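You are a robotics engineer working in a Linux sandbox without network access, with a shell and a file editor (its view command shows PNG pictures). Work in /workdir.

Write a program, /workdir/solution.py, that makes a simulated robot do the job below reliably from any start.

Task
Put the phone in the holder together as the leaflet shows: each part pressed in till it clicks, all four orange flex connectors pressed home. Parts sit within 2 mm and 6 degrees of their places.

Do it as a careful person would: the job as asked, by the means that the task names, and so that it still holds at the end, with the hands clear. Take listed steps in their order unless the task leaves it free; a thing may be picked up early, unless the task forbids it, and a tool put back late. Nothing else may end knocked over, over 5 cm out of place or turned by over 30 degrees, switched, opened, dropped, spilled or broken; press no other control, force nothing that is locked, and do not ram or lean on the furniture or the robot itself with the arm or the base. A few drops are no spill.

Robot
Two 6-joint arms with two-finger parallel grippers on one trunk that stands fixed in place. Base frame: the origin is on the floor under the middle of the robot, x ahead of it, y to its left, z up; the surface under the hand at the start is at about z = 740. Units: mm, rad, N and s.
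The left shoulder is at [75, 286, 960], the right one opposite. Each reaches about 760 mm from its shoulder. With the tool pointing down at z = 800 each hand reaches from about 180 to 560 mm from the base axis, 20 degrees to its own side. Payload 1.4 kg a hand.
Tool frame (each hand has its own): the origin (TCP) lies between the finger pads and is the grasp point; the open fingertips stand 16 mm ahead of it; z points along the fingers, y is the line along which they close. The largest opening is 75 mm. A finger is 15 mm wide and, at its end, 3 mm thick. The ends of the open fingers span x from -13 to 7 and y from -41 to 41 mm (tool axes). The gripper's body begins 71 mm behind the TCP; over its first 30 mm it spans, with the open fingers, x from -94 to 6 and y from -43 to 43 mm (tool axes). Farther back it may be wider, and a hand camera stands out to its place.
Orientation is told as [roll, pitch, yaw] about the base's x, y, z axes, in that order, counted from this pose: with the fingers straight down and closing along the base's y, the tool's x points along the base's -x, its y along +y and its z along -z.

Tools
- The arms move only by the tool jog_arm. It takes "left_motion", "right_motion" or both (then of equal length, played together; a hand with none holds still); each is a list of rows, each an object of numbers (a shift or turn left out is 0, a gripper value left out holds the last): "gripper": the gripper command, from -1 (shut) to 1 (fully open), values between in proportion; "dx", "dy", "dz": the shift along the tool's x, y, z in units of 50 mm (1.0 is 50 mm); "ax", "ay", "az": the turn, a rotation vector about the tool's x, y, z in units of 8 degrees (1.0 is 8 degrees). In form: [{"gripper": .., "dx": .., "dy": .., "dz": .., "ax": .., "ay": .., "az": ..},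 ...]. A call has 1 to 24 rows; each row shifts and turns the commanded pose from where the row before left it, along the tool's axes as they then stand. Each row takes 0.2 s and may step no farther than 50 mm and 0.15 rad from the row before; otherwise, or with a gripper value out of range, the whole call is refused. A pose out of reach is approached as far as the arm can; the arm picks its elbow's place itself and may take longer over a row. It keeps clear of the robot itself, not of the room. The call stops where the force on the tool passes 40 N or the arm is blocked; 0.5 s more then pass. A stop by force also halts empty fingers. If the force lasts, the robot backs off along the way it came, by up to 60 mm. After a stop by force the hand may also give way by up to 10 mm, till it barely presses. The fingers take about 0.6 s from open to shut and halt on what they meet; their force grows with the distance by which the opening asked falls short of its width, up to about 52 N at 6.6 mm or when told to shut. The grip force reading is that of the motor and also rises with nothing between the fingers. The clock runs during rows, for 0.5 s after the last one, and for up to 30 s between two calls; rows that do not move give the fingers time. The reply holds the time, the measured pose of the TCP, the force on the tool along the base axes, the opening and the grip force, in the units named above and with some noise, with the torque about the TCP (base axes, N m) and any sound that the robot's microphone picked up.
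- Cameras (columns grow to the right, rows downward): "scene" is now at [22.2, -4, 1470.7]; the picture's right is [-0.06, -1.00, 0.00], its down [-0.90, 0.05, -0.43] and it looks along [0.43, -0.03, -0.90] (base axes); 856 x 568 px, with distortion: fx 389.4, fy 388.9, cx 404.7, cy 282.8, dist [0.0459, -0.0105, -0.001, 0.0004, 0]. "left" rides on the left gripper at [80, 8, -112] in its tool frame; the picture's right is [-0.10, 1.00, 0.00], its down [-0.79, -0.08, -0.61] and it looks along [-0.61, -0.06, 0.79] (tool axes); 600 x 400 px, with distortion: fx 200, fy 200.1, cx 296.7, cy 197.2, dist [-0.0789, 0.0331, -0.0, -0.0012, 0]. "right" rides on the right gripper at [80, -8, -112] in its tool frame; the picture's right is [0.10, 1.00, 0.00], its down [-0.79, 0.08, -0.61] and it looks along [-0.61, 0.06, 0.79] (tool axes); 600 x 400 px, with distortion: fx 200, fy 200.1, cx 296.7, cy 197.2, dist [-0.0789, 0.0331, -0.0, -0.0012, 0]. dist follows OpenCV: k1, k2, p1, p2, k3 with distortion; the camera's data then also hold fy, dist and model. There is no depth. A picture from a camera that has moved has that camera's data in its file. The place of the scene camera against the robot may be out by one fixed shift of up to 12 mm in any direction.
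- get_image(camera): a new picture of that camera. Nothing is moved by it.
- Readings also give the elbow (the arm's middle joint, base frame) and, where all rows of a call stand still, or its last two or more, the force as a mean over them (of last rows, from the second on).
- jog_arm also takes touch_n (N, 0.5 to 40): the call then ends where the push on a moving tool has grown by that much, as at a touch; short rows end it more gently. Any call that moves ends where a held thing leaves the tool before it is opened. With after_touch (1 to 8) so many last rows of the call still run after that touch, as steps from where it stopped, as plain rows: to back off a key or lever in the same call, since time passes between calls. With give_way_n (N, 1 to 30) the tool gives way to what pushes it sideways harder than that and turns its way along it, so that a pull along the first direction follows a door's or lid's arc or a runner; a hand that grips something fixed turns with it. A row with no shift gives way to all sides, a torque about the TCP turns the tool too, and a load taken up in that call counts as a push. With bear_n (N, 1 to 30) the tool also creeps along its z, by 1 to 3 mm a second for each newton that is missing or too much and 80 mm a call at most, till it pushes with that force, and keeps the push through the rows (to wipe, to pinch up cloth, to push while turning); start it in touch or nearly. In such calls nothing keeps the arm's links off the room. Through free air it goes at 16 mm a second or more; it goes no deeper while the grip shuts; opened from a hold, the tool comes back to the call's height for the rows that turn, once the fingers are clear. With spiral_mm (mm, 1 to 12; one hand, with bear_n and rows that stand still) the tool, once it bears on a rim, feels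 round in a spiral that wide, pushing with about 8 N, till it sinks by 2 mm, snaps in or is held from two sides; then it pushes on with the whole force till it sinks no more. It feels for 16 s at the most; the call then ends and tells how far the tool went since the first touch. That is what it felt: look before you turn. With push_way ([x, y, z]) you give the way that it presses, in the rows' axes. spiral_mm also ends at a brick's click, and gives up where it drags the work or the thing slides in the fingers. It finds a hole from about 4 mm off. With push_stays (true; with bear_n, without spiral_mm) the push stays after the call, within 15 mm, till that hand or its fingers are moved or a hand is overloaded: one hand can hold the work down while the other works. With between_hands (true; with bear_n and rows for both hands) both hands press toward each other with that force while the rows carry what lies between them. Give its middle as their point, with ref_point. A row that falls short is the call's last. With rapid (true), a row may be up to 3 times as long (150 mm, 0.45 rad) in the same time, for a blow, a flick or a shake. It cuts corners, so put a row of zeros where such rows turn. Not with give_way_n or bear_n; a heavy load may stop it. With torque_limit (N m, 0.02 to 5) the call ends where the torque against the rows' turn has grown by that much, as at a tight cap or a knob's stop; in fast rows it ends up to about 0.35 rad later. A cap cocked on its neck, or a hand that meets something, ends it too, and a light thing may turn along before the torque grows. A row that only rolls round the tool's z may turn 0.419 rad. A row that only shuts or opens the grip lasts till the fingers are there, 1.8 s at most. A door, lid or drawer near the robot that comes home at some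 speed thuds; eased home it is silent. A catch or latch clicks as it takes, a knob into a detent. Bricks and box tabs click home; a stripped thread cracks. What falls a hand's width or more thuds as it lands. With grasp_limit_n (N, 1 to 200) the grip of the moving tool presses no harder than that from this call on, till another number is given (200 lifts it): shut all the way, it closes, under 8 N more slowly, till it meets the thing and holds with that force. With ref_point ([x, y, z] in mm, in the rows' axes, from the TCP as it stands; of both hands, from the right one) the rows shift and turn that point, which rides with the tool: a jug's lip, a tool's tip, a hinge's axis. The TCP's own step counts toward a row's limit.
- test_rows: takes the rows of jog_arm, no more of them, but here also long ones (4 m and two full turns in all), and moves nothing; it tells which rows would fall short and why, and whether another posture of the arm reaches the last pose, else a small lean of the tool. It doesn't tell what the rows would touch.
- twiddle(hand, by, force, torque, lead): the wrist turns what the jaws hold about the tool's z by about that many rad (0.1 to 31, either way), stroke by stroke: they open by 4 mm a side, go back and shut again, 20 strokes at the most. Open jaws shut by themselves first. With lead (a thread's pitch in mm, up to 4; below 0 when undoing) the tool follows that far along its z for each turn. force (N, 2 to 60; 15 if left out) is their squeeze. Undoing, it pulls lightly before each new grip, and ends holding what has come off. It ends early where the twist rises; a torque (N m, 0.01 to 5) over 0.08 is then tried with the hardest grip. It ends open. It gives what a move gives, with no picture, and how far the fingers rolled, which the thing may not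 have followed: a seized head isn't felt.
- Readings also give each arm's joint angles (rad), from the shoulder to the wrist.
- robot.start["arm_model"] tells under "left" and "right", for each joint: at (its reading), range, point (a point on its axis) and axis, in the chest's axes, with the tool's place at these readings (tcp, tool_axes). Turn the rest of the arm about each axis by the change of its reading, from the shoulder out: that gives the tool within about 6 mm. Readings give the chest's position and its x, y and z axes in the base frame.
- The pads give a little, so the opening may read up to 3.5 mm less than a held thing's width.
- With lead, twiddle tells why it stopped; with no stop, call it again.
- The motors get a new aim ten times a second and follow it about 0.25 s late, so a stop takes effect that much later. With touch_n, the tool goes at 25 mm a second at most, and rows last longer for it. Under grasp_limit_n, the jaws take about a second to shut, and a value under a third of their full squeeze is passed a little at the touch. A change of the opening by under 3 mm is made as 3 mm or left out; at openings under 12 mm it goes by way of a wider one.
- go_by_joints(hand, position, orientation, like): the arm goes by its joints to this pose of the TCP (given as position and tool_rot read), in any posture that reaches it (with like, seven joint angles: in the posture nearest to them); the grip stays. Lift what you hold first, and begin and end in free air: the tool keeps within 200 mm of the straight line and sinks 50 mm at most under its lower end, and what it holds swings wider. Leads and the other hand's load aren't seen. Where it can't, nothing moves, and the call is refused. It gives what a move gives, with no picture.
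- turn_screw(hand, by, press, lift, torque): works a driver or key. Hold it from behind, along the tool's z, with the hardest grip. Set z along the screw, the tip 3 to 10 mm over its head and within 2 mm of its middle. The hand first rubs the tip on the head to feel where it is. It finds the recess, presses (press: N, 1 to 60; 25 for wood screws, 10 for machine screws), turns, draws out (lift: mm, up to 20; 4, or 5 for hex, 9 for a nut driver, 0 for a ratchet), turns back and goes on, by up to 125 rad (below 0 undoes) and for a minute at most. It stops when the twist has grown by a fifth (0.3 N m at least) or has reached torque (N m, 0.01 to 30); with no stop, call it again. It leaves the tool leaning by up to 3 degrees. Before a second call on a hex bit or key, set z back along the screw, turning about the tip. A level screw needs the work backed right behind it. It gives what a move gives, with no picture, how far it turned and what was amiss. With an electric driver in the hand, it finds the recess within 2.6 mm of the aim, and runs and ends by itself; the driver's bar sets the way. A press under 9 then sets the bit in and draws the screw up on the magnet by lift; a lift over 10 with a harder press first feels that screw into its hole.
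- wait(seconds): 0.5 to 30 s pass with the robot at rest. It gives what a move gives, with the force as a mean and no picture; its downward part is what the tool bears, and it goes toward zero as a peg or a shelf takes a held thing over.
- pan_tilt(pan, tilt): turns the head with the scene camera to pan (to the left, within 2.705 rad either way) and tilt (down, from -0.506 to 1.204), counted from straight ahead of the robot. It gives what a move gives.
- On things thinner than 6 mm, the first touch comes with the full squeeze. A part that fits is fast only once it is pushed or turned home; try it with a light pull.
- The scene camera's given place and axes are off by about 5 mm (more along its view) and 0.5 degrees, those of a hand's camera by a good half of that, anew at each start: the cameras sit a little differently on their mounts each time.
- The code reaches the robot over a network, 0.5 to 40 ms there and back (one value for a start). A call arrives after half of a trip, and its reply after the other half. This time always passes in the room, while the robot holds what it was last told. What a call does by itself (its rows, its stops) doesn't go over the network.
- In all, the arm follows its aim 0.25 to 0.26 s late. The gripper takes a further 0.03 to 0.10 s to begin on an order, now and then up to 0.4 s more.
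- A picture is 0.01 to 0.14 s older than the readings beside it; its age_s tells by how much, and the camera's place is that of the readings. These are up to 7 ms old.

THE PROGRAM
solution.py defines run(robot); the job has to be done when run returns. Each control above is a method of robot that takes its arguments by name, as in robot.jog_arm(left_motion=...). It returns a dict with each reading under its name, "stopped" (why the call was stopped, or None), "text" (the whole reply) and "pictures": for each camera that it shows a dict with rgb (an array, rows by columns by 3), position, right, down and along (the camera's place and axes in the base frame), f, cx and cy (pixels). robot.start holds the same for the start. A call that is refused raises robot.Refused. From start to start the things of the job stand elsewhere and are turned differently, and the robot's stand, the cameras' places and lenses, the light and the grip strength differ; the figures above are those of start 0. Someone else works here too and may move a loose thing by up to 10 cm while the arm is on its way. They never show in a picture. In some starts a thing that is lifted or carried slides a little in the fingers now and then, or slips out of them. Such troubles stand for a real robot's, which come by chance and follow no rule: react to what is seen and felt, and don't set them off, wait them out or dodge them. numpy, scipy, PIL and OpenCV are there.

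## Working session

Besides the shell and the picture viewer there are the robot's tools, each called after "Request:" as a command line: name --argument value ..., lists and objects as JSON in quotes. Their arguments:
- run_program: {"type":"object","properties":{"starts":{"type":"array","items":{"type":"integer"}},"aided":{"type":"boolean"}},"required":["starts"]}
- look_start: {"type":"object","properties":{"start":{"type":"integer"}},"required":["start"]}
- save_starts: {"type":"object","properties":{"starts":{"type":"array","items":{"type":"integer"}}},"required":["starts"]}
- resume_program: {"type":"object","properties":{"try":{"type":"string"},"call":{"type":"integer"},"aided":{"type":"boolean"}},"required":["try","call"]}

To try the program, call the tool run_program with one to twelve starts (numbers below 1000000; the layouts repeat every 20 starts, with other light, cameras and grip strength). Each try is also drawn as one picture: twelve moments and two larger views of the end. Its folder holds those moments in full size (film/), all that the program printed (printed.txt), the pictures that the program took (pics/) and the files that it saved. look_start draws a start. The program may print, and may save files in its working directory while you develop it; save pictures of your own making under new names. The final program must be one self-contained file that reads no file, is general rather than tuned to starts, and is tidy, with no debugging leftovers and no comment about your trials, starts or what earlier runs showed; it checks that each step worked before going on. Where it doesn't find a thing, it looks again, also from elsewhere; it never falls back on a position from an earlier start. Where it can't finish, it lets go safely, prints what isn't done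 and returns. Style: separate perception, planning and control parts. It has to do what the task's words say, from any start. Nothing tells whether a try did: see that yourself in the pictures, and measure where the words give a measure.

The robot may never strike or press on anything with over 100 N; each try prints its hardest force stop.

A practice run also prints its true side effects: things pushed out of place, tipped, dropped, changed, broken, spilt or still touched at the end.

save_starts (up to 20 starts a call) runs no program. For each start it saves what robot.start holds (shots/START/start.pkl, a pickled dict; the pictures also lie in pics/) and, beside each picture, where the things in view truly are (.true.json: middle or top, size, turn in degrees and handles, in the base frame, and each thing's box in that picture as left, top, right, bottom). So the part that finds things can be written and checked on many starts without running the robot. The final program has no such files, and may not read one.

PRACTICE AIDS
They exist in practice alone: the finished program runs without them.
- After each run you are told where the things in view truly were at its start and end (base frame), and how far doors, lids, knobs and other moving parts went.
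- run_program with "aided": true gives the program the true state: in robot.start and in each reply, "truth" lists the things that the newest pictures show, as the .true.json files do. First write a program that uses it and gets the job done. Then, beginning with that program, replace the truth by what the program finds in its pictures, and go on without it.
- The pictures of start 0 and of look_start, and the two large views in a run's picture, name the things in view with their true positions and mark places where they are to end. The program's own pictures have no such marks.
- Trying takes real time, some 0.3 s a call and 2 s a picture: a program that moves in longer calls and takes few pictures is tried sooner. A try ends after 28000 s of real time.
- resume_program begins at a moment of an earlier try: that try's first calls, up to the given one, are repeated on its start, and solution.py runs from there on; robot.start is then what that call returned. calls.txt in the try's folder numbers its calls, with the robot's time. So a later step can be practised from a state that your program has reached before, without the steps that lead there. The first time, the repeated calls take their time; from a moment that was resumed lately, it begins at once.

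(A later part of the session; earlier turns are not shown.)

```bash
cd /workdir && cat src/f_find.py
```

```text
# ---------------------------------------------------------------------------
# Perception: finding the workplace and the parts
# ---------------------------------------------------------------------------

SHADE = 0.3             # how much it counts where a picture is only darker than its drawing
CONVINCING = 0.45       # the share of a difference that a part must explain to leave no doubt
FOUND = 0.35            # the same for a part to be found at a new place
PRESENT = 0.25          # the same for a part where it is expected
MARKED = 0.28           # how strongly the marks on a part's top show at the least
LEANING = 0.06          # a part tilted by more than this does not lie level
LARGE = 40              # parts whose length and width add up to more are not mistaken for others
RIDE_UP = 0.7           # shutting fingers lift a part a little
UNDERLAY = Body(Mesh([block("mat", 0, 0, 200, 200, -1, -1)]), pose())

Sighting = namedtuple("Sighting", "gain part view point yaws")
Claim = namedtuple("Claim", "gain share part pose")


def from_above(bodies, marked, half, scale, yaw=0.0):
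    """Top view of bodies turned by yaw: x along its rows and y along its columns, scale mm a pixel."""
    lens = Lens(5000 / scale, half[::-1], (2 * half[1] + 1, 2 * half[0] + 1), 0)
    camera = flat_pose(0, 0, 5000, -yaw) @ pose(axes=np.array([[0, 1, 0], [1, 0, 0], [0, 0, -1.0]]))
    return draw(lens, camera, (0, 0, *lens.size), bodies, marked)


def flattened(view, layers, region, scale, height):
    """Layers of a view as they lie on a level plane, and the points of that plane."""
    x0, x1, y0, y1 = region
    points = np.dstack(np.meshgrid(np.arange(x0, x1, scale), np.arange(y0, y1, scale), [height], indexing="ij"))
    pixels = np.float32(view.pixels(points).clip(-9, 9999))
    sigma = 0.4 * scale * view.lens.f / (view.camera[2, 3] - height)
    return [cv2.remap(smooth(layer, sigma), pixels, None, cv2.INTER_LINEAR) for layer in layers], points


def find_workplace(world, picture):
    """The workplace frame in the robot's base frame, from a scene picture; None if it is not seen."""
    view, scale = View(*straighten(picture), camera_of(picture)), 4.0
    (image,), points = flattened(view, [view.image], (-50, 1000, -800, 800), scale, TABLE + MAT)

    def match(yaw):
        template = tones(from_above([world.fixed], [], (40, 86), scale, yaw)[..., :3])
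        _, score, _, (column, row) = cv2.minMaxLoc(cv2.matchTemplate(tones(image), template, cv2.TM_CCOEFF_NORMED))
        return score, yaw, points[row + 40, column + 86]

    rough = max(map(match, np.radians(np.arange(-40, 41, 4))), key=lambda found: found[0])[1]
    score, yaw, point = max(map(match, rough + np.radians(np.arange(-2, 2.1, 0.5))), key=lambda found: found[0])
    return flat_pose(*point[:2], TABLE, yaw) if score > 0.4 else None


def even_out(view, bodies):
    """Give the view a copy of its picture without shade and colour cast, and its usable pixels."""
    usable = view.clear_of_fingers(2) * view.over(*WORKPLACE)
    drawing = smooth(draw(view.lens, view.camera, view.whole, bodies, overlay=view.fingers)[..., :3], view.lens.blur)
    ratio = np.log((np.maximum(smooth(view.image, 0.8), 0) + 4) / (drawing + 4))
    hue = ratio - ratio.mean(2, keepdims=True)
    hue -= np.median(hue[usable > 0], 0) if usable.any() else 0
    plain = cv2.erode(usable * np.exp(-(hue ** 2).sum(2) / 0.03), np.ones((3, 3), np.uint8))[..., None]
    sums = sum(share * smooth(np.dstack([ratio * plain, plain]), span) for span, share in ((7, 1), (25, 0.1)))
    light = np.exp(sums[..., :3] / (sums[..., 3:] + 1e-9))
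    view.even, view.usable = tones(view.image / light), usable


def mismatch(seen, drawn, shade=1.0):
    """Squared difference of two pictures; with shade below 1 it counts less where seen is darker."""
    difference = seen - drawn
    darker = np.minimum(difference.mean(2), 0)
    return (difference ** 2).sum(2) - 3 * (1 - shade) * darker ** 2


def top_views(part, scale, blur):
    """A part seen from above in all its turns: for each, the turn, its tones and its cover."""
    radius, period = np.linalg.norm(part.size[:2]) / 2, 2 * math.pi / part.turns
    half, body = math.ceil(radius / scale) + 1, Body(Mesh(SHAPES[part.name], 0.85), part.stance)
    count = 1 if part.round else math.ceil(period / min(0.4, 2 * scale / radius))
    for yaw in np.linspace(0, period, count, endpoint=False):
        top = smooth(from_above([UNDERLAY], [body], (half, half), scale, yaw), blur)
        yield yaw, tones(top[..., :3]), top[..., 3] / 255


def peaks(scores, radius, most):
    """The highest scores of a map that lie a radius apart, each with its cell."""
    for _ in range(most):
        _, score, _, (column, row) = cv2.minMaxLoc(scores)
        if score > 1000:
            yield score, (row, column)
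        cv2.circle(scores, (column, row), radius, 0, -1)


def strangeness(view, bodies, region, scale):
    """A view laid flat on a region: its tones, how they differ from the bodies', their weight, the points."""
    strange = mismatch(view.even, view.drawn(view.whole, bodies)[0], SHADE)
    (image, change, weight), points = flattened(view, [view.even, strange, view.usable], region, scale, 9.0)
    return image, change, weight * (np.linalg.norm(points - view.camera[:3, 3], axis=2) < 330) * scale ** 2, points


def likenesses(view, bodies, part, region, most):
    """The places of a region where a view shows something most like the part lying level."""
    scale = max(0.9, np.linalg.norm(part.size[:2]) / 26)
    image, change, weight, points = strangeness(view, bodies, region, scale)
    yaws, tops, covers = zip(*top_views(part, scale, 0.4 + 0.9 * view.lens.blur / scale))
    plain, half = tops[0][0, 0], len(tops[0]) // 2
    change = np.minimum(change, 1.3 * mismatch(tops[0], plain).max())
    layers = np.dstack([2 * (image - plain), change - mismatch(image, plain), -np.ones_like(weight)])
    shape = [fft.next_fast_len(count + 2 * half, True) for count in weight.shape]
    spectra, gains = fft.rfft2(np.moveaxis(layers, 2, 0) * weight, shape), []
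    for top, cover in zip(tops, covers):
        kernels = np.moveaxis(np.dstack([top - plain, np.ones_like(cover), mismatch(top, plain)]), 2, 0) * cover
        gain = fft.irfft2((spectra * fft.rfft2(kernels[:, ::-1, ::-1], shape)).sum(0), shape)
        gains.append(gain[half:half + weight.shape[0], half:half + weight.shape[1]])
    turns = np.argmax(gains, 0)
    return [Sighting(gain, part, view, points[cell], [yaws[turns[cell]]])
            for gain, cell in peaks(np.max(gains, 0), half, most)]


def oddities(view, bodies, part, region, most):
    """The places of a region where a view shows anything unknown of about the part's size."""
    _, change, weight, points = strangeness(view, bodies, region, 1.0)
    size, period = np.linalg.norm(part.size[:2]), 2 * math.pi / part.turns
    yaws = [0.0] if part.round else np.arange(0, period - 0.1, math.pi / 6)
    return [Sighting(gain, part, view, points[cell], yaws)
            for gain, cell in peaks(smooth(np.minimum(change, 5000) * weight, size / 4) * 10, round(size), most)]


def evidence(world, part, at, views):
    """How much a part at this pose explains in the views: the gain, and its share of all there is."""
    others, before, after = world.bodies(part), 0.0, 0.0
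    darkest = -20 if part.small else -20 - 40 * tilt_of(at)     # a leaning part may face away from the light
    for view in views:
        window = view.window(apply(at, part.box), 4)
        if window:
            seen, usable = crop(view.even, window), crop(view.usable, window)
            drawn, cover = view.drawn(window, others, world.bodies_of(part, at))
            near = usable * (smooth(cover, 1.5) > 0.05)
            dulling = view.drawn(window, others, world.bodies_of(part, at, dull=True))[0] - drawn
            for change, low, high in ((dulling, -0.6, 1.1), (np.dstack([cover] * 3), darkest, 30)):
                weighed = change * usable[..., None]
                drawn += change * np.clip(((seen - drawn) * weighed).sum() / ((change * weighed).sum() + 3), low, high)
            before += (near * mismatch(seen, view.drawn(window, others)[0], SHADE)).sum()
            after += (near * mismatch(seen, drawn, 1 - (1 - SHADE) * (1 - cover))).sum()
    return before - after, (before - after) / (before + 10000)


def resting(relief, part, at):
    """The pose in which a part comes to rest when it is let down from this one."""
    level, points = flat_pose(*at[:2, 3], 0, yaw_of(at)), apply(at, part.underside)
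    heights = relief.under(points)
    if np.ptp(heights) < 0.1:
        return raised(level, heights.max())
    arms = np.c_[np.ones(len(points)), points[:, :2] - level[:2, 3]]
    height, along, across = optimize.linprog([1, 0, 0], -arms, -heights, bounds=[(0, None), (-1, 1), (-1, 1)]).x
    return nudged(level, np.r_[0, 0, height, unit((across, -along, 0)) * math.atan(math.hypot(along, across))])


def can_rest(relief, part, at):
    """Whether the part would stay at this pose or at one very near it."""
    rests = (resting(relief, part, shifted(at, (x, y, 0))) for x, y in [(0, 0)] + corners(0.7, 0.7))
    return any(abs(rest[2, 3] - at[2, 3]) < 1.2 and rest[:3, 2] @ at[:3, 2] > 0.97 for rest in rests)


def ways_to_lie(relief, part, eye, point, yaw):
    """The poses, level or leaning, in which a part may lie whose top is seen at point from eye."""
    def seen_at(height):
        spot = eye + (point - eye) * (height + part.flank - eye[2]) / (point[2] - eye[2])
        return flat_pose(*spot[:2], height, yaw)

    ways = {}
    for height in np.arange(0.0, 27.0):
        rest = resting(relief, part, seen_at(height))
        leaning = tilt_of(rest) > LEANING
        miss = abs(rest[2, 3] - height)
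        if miss < 2.5:
            key = "leaning" if leaning else round(rest[2, 3] / 2.5)
            ways[key] = min(ways.get(key, (9,)), (miss, height, rest if leaning else seen_at(rest[2, 3])))
    for height in (MAT, POST):
        if (np.abs(relief.under(apply(seen_at(height), part.underside)) - height) < 0.1).mean() > 0.4:
            ways.setdefault(round(height / 2.5), (0, height, seen_at(height)))
    return [way[2] for way in ways.values()]


def refined(world, part, relief, at, views):
    """A part's pose fitted to the views in its own plane; if it leans, that follows its supports."""
    at = fit_part(world, part, at, views, FLAT, (2, 2, 0.2))
    if tilt_of(at) > LEANING and part.size[:2].min() > 12:
        return fit_part(world, part, at, views, np.eye(6), (2, 2, 1.5, 0.12, 0.12, 0.2))
    for _ in range(2 * (tilt_of(at) > LEANING)):
        rest = resting(relief, part, at)
        if tilt_of(rest) > LEANING:
            at = fit_part(world, part, rest, views, FLAT, (2, 2, 0.2), (0.0,))
    return at


def settle(world, part, relief, views, eye, point, yaws):
    """The pose that explains the views best for a part seen at point, with its evidence."""
    best = Claim(0.0, 0.0, part, None)
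    for way in (way for yaw in yaws for way in ways_to_lie(relief, part, eye, point, yaw)):
        at = refined(world, part, relief, way, views)
        gain, share = evidence(world, part, at, views)
        gain *= 1 if can_rest(relief, part, at) else 0.85
        if gain > best.gain:
            best = Claim(gain, share, part, at)
    return best


def claims(world, sightings, views):
    """The poses that the views bear out, among those that the sightings suggest."""
    relief, tried = Relief(world.bodies()) if sightings else None, []
    for sighting in sorted(sightings, key=lambda sighting: -sighting.gain):
        gain, part, view, point, yaws = sighting
        near = [s for s in tried if np.linalg.norm(s.point - point) < max(7, s.part.size[:2].min() / 2)]
        if sum(s.part is part for s in near) < 2 and all(gain > 0.25 * s.gain for s in near):
            tried.append(sighting)
            claim = settle(world, part, relief, views, view.camera[:3, 3], point, yaws)
            if claim.share > FOUND and not part.ruled_out(claim.pose):
                yield claim


def clash(one, other):
    """Whether two claims cannot both be true."""
    return one.part is other.part or any(
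        (np.abs(apply(inverse(a.pose) @ b.pose, (0, 0, 0)))[:2] < a.part.size[:2] / 2 + 2).all()
        for a, b in ((one, other), (other, one)))


def best_together(options):
    """The claims that can all be true and together explain the most."""
    if not options:
        return []
    pairs = np.eye(len(options))
    rules = [pairs[i] + pairs[k] for i, k in itertools.combinations(range(len(options)), 2)
             if clash(options[i], options[k])]
    chosen = optimize.milp([-claim.gain for claim in options], integrality=1, bounds=(0, 1),
                           constraints=(np.array([*pairs, *rules]), 0, 1)).x
    return [claim for claim, share in zip(options, chosen) if share > 0.5]


def find_parts(world, parts, views, region, thorough=True):
    """Look for these parts in the views: the large ones, the small ones, then whatever is left over."""
    for limit, spot in ((LARGE, likenesses), (0, likenesses), (0, oddities))[:2 + thorough]:
        missing = [part for part in parts if part.pose is None and part.size[:2].sum() > limit]
        most, bodies = min(len(missing) + 1, 6 if spot is likenesses else 3), world.bodies()
        sightings = [s for part in missing for view in views for s in spot(view, bodies, part, region, most)]
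        for claim in best_together(list(claims(world, sightings, views))):
            claim.part.pose, claim.part.views = claim.pose, list(views)


def survey(world, part, views, region):
    """Look for a part in a region; on a mat, first for all that belong there.

    The small ones are told apart anew, unless it was the hand that lost the part.
    """
    wanted = [other for other in world.parts.values()
              if not other.done and region == mat_region(math.copysign(1, other.post[1, 3]))]
    known = {other: other.pose for other in wanted
             if other.pose is not None and evidence(world, other, other.pose, views)[1] >= 0}
    for other in wanted:
        other.surveyed = True
        if other not in known or other.size[:2].sum() <= LARGE and not part.was_held:
            other.pose = None
    find_parts(world, wanted, views, region)
    for other, at in known.items():
        rivals = [Claim(0, 0, rival, rival.pose) for rival in wanted if rival.pose is not None]
        if not any(clash(Claim(0, 0, other, at), rival) for rival in rivals):
            other.pose = at
    if part not in wanted:
        find_parts(world, [part], views, region)
    if part.pose is None and part.may_have_tumbled:
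        part.upside_down = not part.upside_down
        find_parts(world, [part], views, region)
        part.upside_down ^= part.pose is None


def unknown_things(world, views, region):
    """Where the views agree that something unknown stands: how plainly, and its pose with x along its length.

    A drawing is least true at its edges, so differences count less there.
    """
    bodies, sums = world.bodies(), 0
    points = np.dstack(np.meshgrid(np.arange(*region[:2]), np.arange(*region[2:]), [0.0], indexing="ij"))
    points[..., 2] = Relief(bodies).under(points, 2)
    for view in views:
        drawn = view.drawn(view.whole, bodies)[0]
        edges = smooth(mismatch(drawn, smooth(drawn, 2)), 2.5)
        strange = np.minimum(mismatch(view.even, drawn, 0.6), 5000) / (1 + edges / 30)
        pixels = np.float32(view.pixels(points + 4 * UP).clip(-9, 9999))
        sums += cv2.remap(np.dstack([strange * view.usable, view.usable]), pixels, None, cv2.INTER_LINEAR)
    strange = sums[..., 0] / (sums[..., 1] + 1)
    for score, (row, column) in peaks(10 * smooth(strange, 2.5), 12, 4):
        blob = cv2.moments(np.pad(strange, 9)[row:row + 19, column:column + 19] ** 2)
        yield score, flat_pose(*points[row, column], math.atan2(2 * blob["mu11"], blob["mu02"] - blob["mu20"]) / 2)


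def confirm(world, part, view):
    """Find a part anew in a close view, near where it is thought to be; else its place is unknown.

    A part that a search has found a second time at the same place is taken to be there.
    """
    top, relief = apply(part.pose, (0, 0, part.flank)), Relief(world.bodies(part))
    views = part.views[-3:] + [view]
    eye, yaws = view.camera[:3, 3], [yaw_of(part.pose)]
    at = None if part.over_seat else settle(world, part, relief, views, eye, top, yaws).pose
    at = fit_part(world, part, part.pose if at is None else at, [view], FLAT, (1.0, 1.0, 0.03), (0.0,))
    if evidence(world, part, at, [view])[1] >= PRESENT:
        part.pose, part.views = at, views
    elif not any(np.linalg.norm(top[:2] - spot) < 4 for spot in part.doubted):
        part.doubted.append(top[:2])
        part.lose(at[:2, 3] if part.over_seat else None)


def best_fit(world, part, guesses, view):
    """The pose that explains a view best, among those fitted from each of the guesses on."""
    fits = [fit_part(world, part, guess, [view]) for guess in guesses]
    return max(fits, key=lambda at: evidence(world, part, at, [view])[0])


def marks_shown(world, part, views):
    """How strongly the views show the marks of a part's top: near 1 in full, near 0 on its underside.

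    What runs along whole rows or columns of its face is left out; blurred edges would mislead.
    """
    xs, ys = (np.linspace(0.7 - size / 2, size / 2 - 0.7, round(2.5 * size)) for size in part.size[:2])
    face, shown, full = apply(part.pose, np.dstack(np.meshgrid(xs, ys, [part.flank]))), 0.0, 1e-6
    for view in views:
        window = view.window(apply(part.pose, part.box), 5)
        if window:
            top, underside = (view.drawn(window, world.bodies(part), [Body(part.mesh, part.pose @ stance)])[0]
                              for stance in (pose(), part.turned))
            seen, marks = (cv2.remap(layer.mean(2), np.float32(view.pixels(face) - window[:2]), None, cv2.INTER_LINEAR)
                           for layer in (view.seen(window), top - underside))
            marks = marks - marks.mean(0) - marks.mean(1)[:, None] + marks.mean()
            shown, full = shown + (seen * marks).sum(), full + (marks ** 2).sum()
    return shown / full


def in_hand(world, part, tool, hold, view):
    """A held part's pose in the tool frame, as a view shows it between the fingers."""
    across = hold[1, :3] * (1, 1, 0)
    basis = np.array([np.r_[np.cross(across, UP), 0, 0, 0], np.r_[UP, 0, 0, 0], np.r_[0, 0, 0, across]])
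    at = fit_part(world, part, raised(tool @ hold, RIDE_UP), [view], basis, (0.45, 0.5, 0.06))
    return pose((inverse(tool) @ at)[:3, 3], hold[:3, :3])


def keep_track(world, view, target):
    """Forget the loose parts that a view shows to be gone, and look in it for those not known."""
    loose = [part for part in world.parts.values() if not part.done]
    for part in loose:
        if part is not target and part.pose is not None and in_plain_sight(view, part):
            if evidence(world, part, part.pose, [view])[1] < 0:
                part.lose()
    side = math.copysign(1, view.camera[1, 3])
    find_parts(world, [part for part in loose if part.pose is None and part.surveyed], [view], mat_region(side), False)


def in_plain_sight(view, part):
    columns, rows = np.int32(view.pixels(apply(part.pose, part.box))).T
    inside = ((columns >= 0) & (columns < view.lens.size[0]) & (rows >= 0) & (rows < view.lens.size[1])).all()
    near = np.linalg.norm(part.pose[:3, 3] - view.camera[:3, 3]) < 240
    return inside and near and view.usable[rows, columns].all()


def mat_region(side):
    return (-185, 100, 108, 375) if side > 0 else (-185, 100, -375, -108)


def flap_angle(world, flap, view):
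    """How far a connector stands open in a view."""
    sweep = [(x, y, z) for x in (-flap.width / 2, flap.width / 2) for y in (-7, FLAP_LENGTH) for z in (0, FLAP_LENGTH)]
    window = view.window(apply(flap.hinge, sweep), 4)

    def misfit(angle):
        flap.angle = angle
        drawn = view.drawn(window, world.bodies())[0]
        return (compare(view.seen(window), drawn, crop(view.valid, window), 6)[0] ** 2).sum()
    return min(np.arange(0, 2.3, 0.15), key=misfit)


def frame_rim(margin):
    rim = outline(*(np.repeat(FRAME_HALF + margin, 2) * (-1, 1, -1, 1)), 9.5)
    return np.c_[rim, np.full(len(rim), FRAME_TOP)]


def frame_shifts(world, view):
    """How far the phone's frame lies off its place by each stop of the holder.

    The view is matched to the phone alone, and then to all but the phone.
    """
    cameras = []
    for inside, margin in ((1, 0.0), (0, 4.0)):
        mask = np.full_like(view.valid, 1 - inside)
        cv2.fillConvexPoly(mask, np.int32(view.pixels(frame_rim(margin)).clip(-9999, 9999)), inside)
        piece = View(view.lens, view.image, view.valid * mask, view.camera, view.fingers)
        track(piece, world.bodies(), np.diag((15 / LEVER) ** 2), (4, 2, 1))
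        cameras.append(piece.camera)
    return apply(cameras[1] @ inverse(cameras[0]), BY_STOPS) - BY_STOPS


def rides_on_stop(shifts):
    return shifts[:, 2].max() > 3.5
```

```bash
cd /workdir && cat src/g_plan.py; cat src/e_world.py | head -130
```

```text
# ---------------------------------------------------------------------------
# Planning
# ---------------------------------------------------------------------------

LEANS = (0.0, 0.15, 0.3, 0.45, 0.6, -0.15, -0.3, -0.45, -0.6)
CLEARANCES = ((9, 2.5, 0), (6, 2.5, 0.6), (6, 1.5, 1.6), (4, 1, 3))    # room in the jaws, room round them, cost
CATCH = 1.2           # a part rests this far above its seat till it is pressed
SEAT_SHIFT, SEAT_TURN = 1.6, 0.08       # how well a part must lie to be pressed
PART_GAP, FINGER_GAP = 1.0, 1.8         # the least room under a part and under a finger when letting go
PINCH_OPENING = 18.0    # round a thing whose pose is not known
OTHER_WAY_ROUND = 3.0   # the cost of seating a part in another turn than the nearest
REPEAT_COST = 0.75      # the cost of a grip like an earlier one; it counts twice if that one missed
PINCH_COST = 4.0        # the cost of a grip that may catch what the part lies on
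RELAY_COST = 5.0        # the cost of putting a part down to grip it anew
MAT_END, LEAFLET_SLOPE = 90.0, 0.65     # the hand keeps off the leaflet, which stands behind the mats
HAND_CORNERS = np.array([(x, y, z) for x, z in ((-94, -71), (-60, -40), (-4.5, 16), (95, -95), (6, 16))
                         for y in (-45, 45)], float)

BODY_FRONT, BODY_TOP = 192.0, 872.0     # the hand and its camera keep off the robot's own stand
CAMERA_AT = (80, 0, -112)

Grasp = namedtuple("Grasp", "hold width opening cost at_end lean")
Transfer = namedtuple("Transfer", "arm grasp target cost sweep", defaults=[None])


@functools.lru_cache(maxsize=None)
def finger_points(narrow, wide):
    """Points on the undersides of both fingers between two openings (tool axes)."""
    profile = np.array([(6.5, -9.6, 7.7), (6.5, TIP, 2.6), (FAR_EDGE, TIP, 2.6), (-18.9, 1.8, 6), (-30, -11, 9)])
    points = []
    for start, end in zip(profile, profile[1:]):
        for x, z, thickness in np.linspace(start, end, 9):
            for y in np.linspace(narrow / 2, wide / 2 + thickness, math.ceil((wide - narrow) / 2 + thickness)):
                points += [(x, y, z), (x, -y, z)]
    return np.array(points)


def least_opening(width):
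    return max(width + 4, 13.0)


def release_opening(tool, width, relief):
    """How wide the fingers can open at this pose to let go."""
    roomy = [width + room for room in (7, 10)
             if relief.rise_needed(apply(tool, finger_points(width, width + room)), 1.5) < -FINGER_GAP - 0.7]
    return min(max([least_opening(width), *roomy]), 75.0)


def strain(arm, tool):
    """A cost for bringing the arm to this pose; infinite where it cannot or must not go."""
    hand = apply(tool, HAND_CORNERS)
    if (hand[:, 0] > MAT_END + LEAFLET_SLOPE * hand[:, 2]).any():
        return math.inf
    joints, miss = arm.joints_for(tool, Calibration.MIDDLE)
    room = np.minimum(joints - arm.kinematics.limits[0], arm.kinematics.limits[1] - joints)
    if miss > 0.1 or room.min() < 0.08 or joints[ELBOW] < LEAST_BEND:
        return math.inf
    x, _, z = apply(arm.kinematics.forward(joints)[0], [CAMERA_AT, (6, 43, -71), (6, -43, -71)]).T
    front = BODY_FRONT + (BODY_TOP - z) * (0.5, 0, 0)       # the lower the camera, the more room it needs
    if ((x < front) & (z < BODY_TOP)).any():
        return math.inf
    return 4 * max(0.0, 0.95 - joints[ELBOW]) + 4 * max(0.0, 0.25 - room.min()) + 0.5 * max(0.0, joints[0] - 0.7)


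def grasp_frame(part, turn, lean, slide, height):
    """The tool's pose in a part's frame: pads centred slide ahead, lowest corner at height."""
    axes = rotation((0, 0, turn)) @ rotation((0, -lean, 0)) @ TOOL_DOWN
    corner = np.array([NEAR_EDGE if lean >= 0 else FAR_EDGE, 0, TIP])
    wedge = min(NEAR_EDGE - FAR_EDGE, (part.flank - max(height, 0)) / max(math.tan(abs(lean)), 1e-3))
    ahead = slide - math.copysign(0.47 * wedge, lean)
    return pose((ahead * math.cos(turn), ahead * math.sin(turn), height) - axes @ corner, axes)


def grip_offsets(part, reach):
    """Where along a part the pads may lie, as shares of its reach, and whether that is its very end."""
    offsets = [] if part.round else [(share, False) for share in (0.3, 0.6) if share * reach <= 8]
    if reach < 12:
        offsets.append((0.6 if part.round else 1 + 1.5 / reach, True))
    return [(0.0, False)] + [(sign * share, at_end) for share, at_end in offsets for sign in (-1, 1)]


def may_pinch(relief, tool, width, opening):
    """Whether the fingers could come down too far here, and would then shut on something else."""
    shut, wide = (apply(raised(tool, -2), finger_points(gap, gap)) for gap in (width - 0.25, opening))
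    return relief.rise_needed(shut, 0) > 0 > relief.rise_needed(wide, 0)


def grasps(part, at, relief):
    """The ways to grip a part that lies at this pose without touching anything else."""
    wanted = min(part.flank - 2.4, 1.5)
    for turn in np.linspace(0, 2 * math.pi, 12 if part.round else 4, endpoint=False):
        along, width = part.size[:2] if abs(math.cos(turn)) > 0.5 else part.size[1::-1]
        for lean, (share, at_end) in itertools.product(LEANS, grip_offsets(part, along / 2)):
            if width > 65 or at_end and lean:
                continue
            tool = at @ grasp_frame(part, turn, lean, share * along / 2, wanted)
            repeats = sum(np.linalg.norm(twist_between(tool, earlier) * (1, 1, 0, 30, 30, 30)) < 6
                          for earlier in part.grips + part.misses)
            cost = (2.5 * abs(lean) + 0.5 * (lean < 0) + 1.2 * abs(share) + 2 * at_end
                    + 6 * abs(tool[2, 1]) + 3 * max(0.0, 0.85 + tool[2, 2]) + REPEAT_COST * repeats)
            for room, margin, tightness in CLEARANCES:
                opening = max(width + room, 13.0)
                rise = max(0.0, relief.rise_needed(apply(tool, finger_points(width, opening)), margin)) / at[2, 2]
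                if wanted + rise <= max(part.flank - 1.8, 0.01):
                    hold = inverse(grasp_frame(part, turn, lean, share * along / 2, wanted + rise))
                    risky = may_pinch(relief, at @ inverse(hold), width, opening)
                    yield Grasp(hold, width, opening, cost + tightness + PINCH_COST * risky, at_end, lean)
                    if not risky:
                        break


def release_pose(target, hold, width, relief):
    """The tool's pose for letting go over target, and how far the part then drops."""
    tool = target @ inverse(hold)
    fingers = apply(tool, finger_points(width, least_opening(width)))
    gap = FINGER_GAP + 0.2 * (least_opening(width) - width - 4)     # fingers that open far could hook a wall
    drop = max(PART_GAP, relief.rise_needed(fingers) + gap)
    return raised(tool, drop), drop


def best_transfer(arms, at, options, targets, relief, favoured=None, bound=math.inf):
    """The cheapest way to take a part from at to one of the targets [(pose, cost)], or None."""
    candidates = []
    for grasp, (target, extra) in itertools.product(options, targets):
        release, drop = release_pose(target, grasp.hold, grasp.width, relief)
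        turned = abs(yaw_of(release @ pose(axes=TOOL_DOWN)))
        if turned < 2.6:
            cost = grasp.cost + extra + 0.6 * (drop - PART_GAP) + 0.5 * turned
            candidates += [(cost + 0.6 * (arm is not favoured), arm, grasp, target, release) for arm in arms]
    best, known = None, {}
    for cost, arm, grasp, target, release in sorted(candidates, key=lambda candidate: candidate[0]):
        if cost >= bound:
            break
        for tool in (at @ inverse(grasp.hold), release):
            key = (arm.side, tool[:3, :3].round(2).tobytes(), tool is release, target[:2, 3].tobytes())
            if cost < bound:
                cost += known[key] if key in known else known.setdefault(key, strain(arm, tool))
        if cost < bound:
            best, bound = Transfer(arm, grasp, target, cost), cost
    return best


def seat_targets(part, at):
    """The poses from which the part can be pressed home; the least turn from at costs nothing."""
    period, seat = 2 * math.pi / part.turns, raised(part.seat, CATCH)
    nearest = round(wrapped(yaw_of(at) - yaw_of(seat)) / period)
    return [(seat @ flat_pose(0, 0, 0, (nearest + k) * period), OTHER_WAY_ROUND * (k > 0)) for k in range(part.turns)]


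def turn_off_seat(part):
    """How far a part is turned off its seat, as a share of what is allowed before pressing."""
    turn = abs(wrapped(yaw_of(part.pose) - yaw_of(part.seat), 2 * math.pi / part.turns))
    return max(turn / SEAT_TURN, turn * np.linalg.norm(part.size[:2]) / 2 / SEAT_SHIFT)


def off_seat(part):
    """The same for its shift or its turn, whichever is worse."""
    return max(np.linalg.norm((part.pose - part.seat)[:2, 3]) / SEAT_SHIFT, turn_off_seat(part))


def can_be_dragged(part):
    """Whether a part lies a little beside its seat, and would slide there under a fingertip."""
    off = (part.pose - part.seat)[:3, 3]
    return abs(off[2]) < 4 and 1.0 < np.linalg.norm(off[:2]) < min(7.0, 0.45 * part.size[:2].min())


def has_room(relief, spot, radius, allowance=0.1):
    """Whether nothing round a spot stands higher than it by more than allowance."""
    points = np.array([(r * math.cos(a), r * math.sin(a), 0) for r in np.linspace(0, radius, 12)
                       for a in np.linspace(0, 2 * math.pi, 60)])
    return relief.rise_needed(points + spot, 3) < allowance


def at_frame_wall(point):
    return point[2] < FRAME_TOP + 2 and abs((np.abs(point[:2]) - FRAME_HALF).max()) < 6


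def resting_places(world, part):
    """Free places where the part can be put down between two grips."""
    relief = Relief(world.bodies(part))
    radius = np.linalg.norm(part.size[:2]) / 2
    if part.flank < 1.5:
        spots = [(*other.post[:3, 3], 0.0) for other in world.parts.values()
                 if min(other.size[:2]) > 0.65 * min(part.size[:2])]
        radius += 4
    else:
        spots = [(x, y, 0.0, 0.0) for x in (-72 - radius, -110 - radius) for y in (0, -60, 60)]
        radius += 10
    return [flat_pose(*spot) for spot in spots if has_room(relief, spot[:3], radius)]


def hanging(part, grasp):
    """For a hand that leans the other way than it gripped: its pose with the pads' middle at the
    origin, and how far the part's free end then hangs down."""
    pads = (NEAR_EDGE - 1.2 if grasp.lean > 0 else FAR_EDGE + 1.2, 0, TIP - 0.8)
    tool = pose(axes=rotation((0, grasp.lean, 0)) @ TOOL_DOWN) @ inverse(pose(pads))
    return tool, -apply(tool @ grasp.hold, part.box)[:, 2].min()


def sweeps(world, part, grasp, relief):
    """The ways to turn the held part over, each as a cost and the tool's poses.

    The fingers pass astride a free post, which folds the part's hanging end back.
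    """
    tool, depth = hanging(part, grasp)
    low, way = POST - 0.5 + part.flank / 2, math.copysign(1, grasp.lean)
    high = max(low, MAT + 2.5 + depth)
    for owner, quarter in itertools.product(world.parts.values(), (0, 1, -1)):
        along, across = np.roll(POST_SHARE * owner.size[:2], quarter) / 2
        post, room = flat_pose(*owner.post[:2, 3], 0, yaw_of(owner.post) + quarter * math.pi / 2), grasp.width / 2
        path = [(-along - depth / 2 - 6, high), (-along, high), (depth - along, low), (along + depth + 12, low)]
        if room > across + 0.8 and relief.under(owner.post[:3, 3]) < POST + 0.1:
            poses = [post @ pose((way * ahead, 0, height)) @ tool for ahead, height in path]
            fingers = np.concatenate([apply(at, finger_points(grasp.width, grasp.width)) for at in poses])
            landing = apply(post, (way * (along + depth + 10), 0, MAT))
            if relief.rise_needed(fingers, 0) < 0 and has_room(relief, landing, depth + 4):
                yield 0.5 * abs(quarter) + 1.5 * max(0.0, 3.5 - room + across), poses


def best_turn_over(world, arms, part, options, relief, favoured):
    """The way to grip a part and sweep it over a post, or None."""
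    def cost(choice):
        arm, grasp = choice
        turned = abs(yaw_of(part.pose @ inverse(grasp.hold) @ pose(axes=TOOL_DOWN)))
        return (grasp.cost - min(hanging(part, grasp)[1], 7) - min(grasp.width, 11) + 3 * max(0.0, turned - 1.8)
                + 0.6 * (arm is not favoured) + 2 * (part.pose[1, 3] * arm.sign < -60))

    wide = min(9.0, part.size[:2].max()) - 0.1
    steep = [grasp for grasp in options if abs(grasp.lean) == max(LEANS) and grasp.width > wide]
    for arm, grasp in sorted(itertools.product(arms, steep), key=cost):
        if strain(arm, part.pose @ inverse(grasp.hold)) < 2:
            for _, poses in sorted(sweeps(world, part, grasp, relief), key=lambda sweep: sweep[0]):
                if poses[0][1, 3] * arm.sign > 0 and strain(arm, poses[0]) + strain(arm, poses[-1]) < 2:
                    return Transfer(arm, grasp, None, 0.0, poses)
    return None


def plan_lay_down(world, arm, part):
    """The pose, leaning sideways, in which to let go of a part that is held by its faces."""
    height = np.linalg.norm(part.size[:2]) / 2 + 2
    tools = [tool_pose(place[:3, 3] + height * UP, yaw) @ pose(axes=rotation((roll, 0, 0)))
             for place in resting_places(world, part) for yaw in (0.0, 0.8, -0.8) for roll in (0.6, -0.6)]
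    return min(tools, key=lambda tool: strain(arm, tool) + np.linalg.norm(twist_between(arm.tool, tool) * LEVER) / 300)


def plan_transfer(world, arms, part, favoured):
    """How to bring a part to its seat, or else to a place from which it can be brought there.

    For a part that lies upside down, a plan with a sweep turns it over.
    """
    relief = Relief(world.bodies(part))
    options = list(grasps(part, part.pose, relief))
    doubt = 2 * RELAY_COST * (tilt_of(part.pose) > 0.17)
    targets = [(target, cost + doubt) for target, cost in seat_targets(part, part.pose)]
    if part.upside_down:
        best = best_turn_over(world, arms, part, options, relief, favoured)
    else:
        firm = [grasp for grasp in options if not grasp.at_end]
        best = best_transfer(arms, part.pose, firm, targets, relief, favoured)
    if best and (part.upside_down or best.cost < RELAY_COST + 2):
        return best, relief
    for place in resting_places(world, part):
        for turn in (0.0, 0.6, -0.6, 1.57, -1.57):
            rest = place @ flat_pose(0, 0, 0, turn)
            bound = (best.cost if best else math.inf) - RELAY_COST
            first = best_transfer(arms, part.pose, options, [(raised(rest, 0.3), 0.0)], relief, favoured, bound)
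            if first:
                firm = [grasp for grasp in grasps(part, rest, relief) if not grasp.at_end]
                targets = seat_targets(part, rest)
                second = best_transfer(arms, rest, firm, targets, relief, first.arm, bound - first.cost)
                if second:
                    best = first._replace(cost=first.cost + second.cost + RELAY_COST)
                    break
    if best is None:
        raise Trouble(f"no way was found to grip the {part.name} and bring it to its seat")
    return best, relief


def pressing_pose(spot, yaw, lean):
    """The tool with the lowest part of its shut fingers on spot."""
    contact = NEAR_EDGE if lean > 0 else FAR_EDGE if lean < 0 else (NEAR_EDGE + FAR_EDGE) / 2
    return tool_pose(spot, yaw, lean) @ pose((-contact, 0, 0))


def plan_press(arms, spot, relief, favoured, yaws=(0.0, 0.5, -0.5, 1.57, -1.57), lean_cost=3.5, failed=()):
    """The arm and the pose with which to press on spot; poses like those that failed are shunned."""
    best = (math.inf, None, None)
    for arm, yaw, lean in itertools.product(arms, yaws, LEANS):
        tool = pressing_pose(spot, yaw, lean)
        cost = lean_cost * abs(lean) + 0.5 * (lean != 0) + 0.5 * (lean < 0) + 0.2 * abs(yaw)
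        cost += 0.3 * np.linalg.norm(twist_between(arm.tool, tool)[3:]) if arm is favoured else 0.9
        cost += 3 * max(0.0, relief.rise_needed(apply(tool, finger_points(-SHUT_OVERLAP, -SHUT_OVERLAP))))
        cost += 0.7 * sum(np.linalg.norm(twist_between(other, tool)[3:]) < 0.35 for other in failed)
        if cost < best[0]:
            cost += strain(arm, tool)
            if cost < best[0]:
                best = (cost, arm, tool)
    if best[1] is None:
        raise Trouble(f"no hand can press at {np.round(spot)}")
    return best[1:]


def plan_pinch(arms, spot, relief, favoured):
    """The arm and the pose with which to shut the fingers on whatever stands at spot, and on nothing known."""
    yaws = [wrapped(yaw_of(spot) + turn) for turn in (0, math.pi)]
    arm, tool = plan_press(arms, spot[:3, 3], relief, favoured, yaws)
    return arm, raised(tool, relief.rise_needed(apply(tool, finger_points(0, PINCH_OPENING))) + 2)


def plan_push(arms, stop, shift, relief, favoured):
    """The arm, and the poses between which its shut fingers push the phone's frame off a stop."""
    spot, outward = BY_STOPS[stop], OUTWARD[stop]
    yaws = (1.57, -1.57) if outward[0] < 0 else (0.0,)      # the fingers' far edge slopes too much to push with
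    arm, tool = plan_press(arms, spot + 14 * outward, relief, favoured, yaws)
    fingers = apply(tool, finger_points(-SHUT_OVERLAP, -SHUT_OVERLAP)) - spot
    start, end = (clearance - (fingers[fingers[:, 2] < height] @ outward).min()
                  for clearance, height in ((max(shift @ outward, 0) + 7, 12), (-9, 5)))
    return arm, shifted(tool, start * outward), shifted(tool, end * outward)


def viewpoint(arms, spot, favoured, close=False):
    """The arm and the pose from which a hand's camera looks steeply down on spot (x, y, z).

    Leaning the hand ahead brings its camera down for a close look.
    """
    height, leans, sight = (38.0, (0.6, 0.45, 0.3, 0.15, 0.0), -0.75) if close else (47.0, LEANS[:4], -0.385)
    best = (math.inf, None, None)
    for arm, yaw, lean in itertools.product(arms, (0.0, 0.8, -0.8, 1.57, -1.57), leans):
        tool = tool_pose((0, 0, height), yaw, lean)
        camera = tool @ arm.mount
        ray = camera[:3, :3] @ (0, sight, 1)
        tool = shifted(tool, spot - camera[:3, 3] - ray * (spot[2] - camera[2, 3]) / ray[2])
        cost = 4 * abs(lean - leans[0]) + 0.4 * abs(yaw) + 0.6 * (arm is not favoured)
        if cost < best[0]:
            best = min(best, (cost + strain(arm, tool), arm, tool), key=lambda choice: choice[0])
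    if best[1] is None:
        raise Trouble(f"no hand can look at {np.round(spot)}")
    return best[1:]


def nearest_reachable(arm, spots, height):
    """The tool's pose over the first of these spots that the arm reaches with ease."""
    poses = [(tool_pose((*spot, height), lean=lean), 0.3 * k + 6 * lean)
             for k, spot in enumerate(spots) for lean in LEANS[:3]]
    return min(poses, key=lambda choice: choice[1] + strain(arm, choice[0]))[0]
# ---------------------------------------------------------------------------
# Perception: the workplace as known so far
# ---------------------------------------------------------------------------

USABLE_ROWS = 224
FLAT = np.eye(6)[[0, 1, 5]]


class Part:
    """A loose part.  Its pose is that of the middle of its underside, None while unknown."""

    def __init__(self, name, base, seat, turns):
        self.name, self.base, self.seat_on_base, self.turns = name, base, pose(seat), turns
        self.mesh, self.dull_mesh = Mesh(SHAPES[name]), Mesh(SHAPES[name], 0.5)
        self.round, self.faint = name in ROUND, name in FAINT
        self.carrier = any(under == name for _, under, *_ in STEPS)
        high = self.mesh.quads.max((0, 1))
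        self.size = high * (2, 2, 1)
        self.small = self.size[:2].max() < 24
        self.thickness = SHAPES[name][0][-1 if len(SHAPES[name][0]) == 4 else 6]
        self.turned = pose((0, 0, high[2]), rotation((0, math.pi, 0)))
        self.upside_down = self.side_in_doubt = False
        self.box = np.array([(x, y, z) for x, y in corners(*high[:2]) for z in (0, high[2])])
        x, y, turn = POSTS[name]
        self.post = flat_pose(x, y, POST, math.radians(turn))
        self.post_outline = apply(self.post, POST_SHARE * self.box[::2])[:, :2]
        grid = np.array(list(itertools.product(np.linspace(-1, 1, 21), repeat=2)))
        grid = grid[np.linalg.norm(grid, axis=1) < (1.01 if self.round else 2)]
        self.underside = np.c_[grid * high[:2], np.zeros(len(grid))]
        self.pose, self.views, self.last_seen = None, [], None
        self.grips, self.misses, self.presses = [], [], []      # the tool's poses at each of these
        self.sweeps, self.pinches = 0, []
        self.doubted = []                                       # where a close view did not show it
        self.surveyed = self.was_held = self.done = False

    @property
    def seat(self):
        return self.base.pose @ self.seat_on_base if self.base else self.seat_on_base

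    @property
    def stance(self):
        """The pose of its shape in the frame in which it lies."""
        return self.turned if self.upside_down else pose()

    @property
    def flank(self):
        """How far up its sides reach as it lies."""
        return self.size[2] if self.upside_down else self.thickness

    @property
    def may_have_tumbled(self):
        return bool(self.grips) and self.size[:2].max() < 30

    def lose(self, near=None):
        """Forget where the part is; near tells where to look first."""
        self.pose, self.views, self.last_seen = None, [], None if near is None else near[:2]

    def settle_in(self):
        """Note that the part has clicked home; for one that carries others its play counts."""
        at = self.pose if self.carrier and self.pose is not None and self.over_seat else self.seat
        self.pose, self.done = flat_pose(*at[:2, 3], self.seat[2, 3], yaw_of(at)), True

    def ruled_out(self, at):
        """Whether the fingers have tried there time and again, and found nothing."""
        return sum(np.linalg.norm((tip_of(failed) - at[:3, 3])[:2]) < 10 for failed in self.misses) >= 3

    def pinches_near(self, at):
        return sum(np.linalg.norm((at - spot)[:2, 3]) < 6 for spot in self.pinches)

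    @property
    def over_seat(self):
        return np.linalg.norm((self.pose - self.seat)[:3, 3]) < 4


class Connector:
    """A flap that swings about the x axis of its hinge and lies along +y when home."""

    def __init__(self, name, base, hinge, width, angle):
        self.name, self.base, self.hinge_on_base, self.angle = name, base, flat_pose(*hinge), angle
        self.width, self.done = width, False
        self.mesh = Mesh([block("orange", 0, FLAP_LENGTH / 2, width, FLAP_LENGTH, 0.3, 0.6),
                          block("tan", 0, FLAP_LENGTH - 2.1, width, 4.2, 0.6, 0.8),
                          block("black", 0, PLUG_AT, width - 2, 1.4, -0.8, 0.3)])

    @property
    def hinge(self):
        return self.base.pose @ self.hinge_on_base if self.base else self.hinge_on_base

    def body(self, base_pose=np.eye(4)):
        return Body(self.mesh, base_pose @ self.hinge_on_base @ pose(axes=rotation((self.angle, 0, 0))))


class World:
    """The fixed things, the parts and the connectors."""

    def __init__(self):
        self.parts = {}
        for name, base, seat, turns in STEPS:
            self.parts[name] = Part(name, self.parts.get(base), seat, turns)
        posts = [("post", part.post_outline, MAT, POST) for part in self.parts.values()]
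        self.fixed = Body(Mesh(HOLDER + MATS + GRID + posts), pose())
        self.connectors = {name: Connector(name, self.parts.get(base), *rest) for name, base, *rest in CONNECTORS}

    def bodies_of(self, part, at, dull=False):
        flaps = [flap.body(at) for flap in self.connectors.values() if flap.base is part]
        return [Body(part.dull_mesh if dull else part.mesh, at @ part.stance)] + flaps

    def bodies(self, without=None):
        bodies = [self.fixed] + [flap.body() for flap in self.connectors.values() if flap.base is None]
        for part in self.parts.values():
            if part.pose is not None and part is not without:
                bodies += self.bodies_of(part, part.pose)
        return bodies


class Relief:
    """The height of everything known, on a grid over the workplace."""

    SCALE, CORNER, SIZE = 2.0, np.array([-260.0, -440.0]), (1760, 920)

    def __init__(self, bodies):
        quads = np.concatenate([apply(body.pose, body.mesh.quads[body.mesh.normals @ body.pose[2, :3] > 1e-6])
                                for body in bodies])
        tops, outlines = quads[:, :, 2].max(1), np.int32((quads[:, :, :2] - self.CORNER) * self.SCALE * 16)
        self.heights = {0: np.zeros(self.SIZE, np.float32)}
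        for k in np.argsort(tops):
            cv2.fillConvexPoly(self.heights[0], outlines[k], float(tops[k]), cv2.LINE_8, 4)

    def under(self, points, margin=0):
        """The greatest height within margin of each point."""
```

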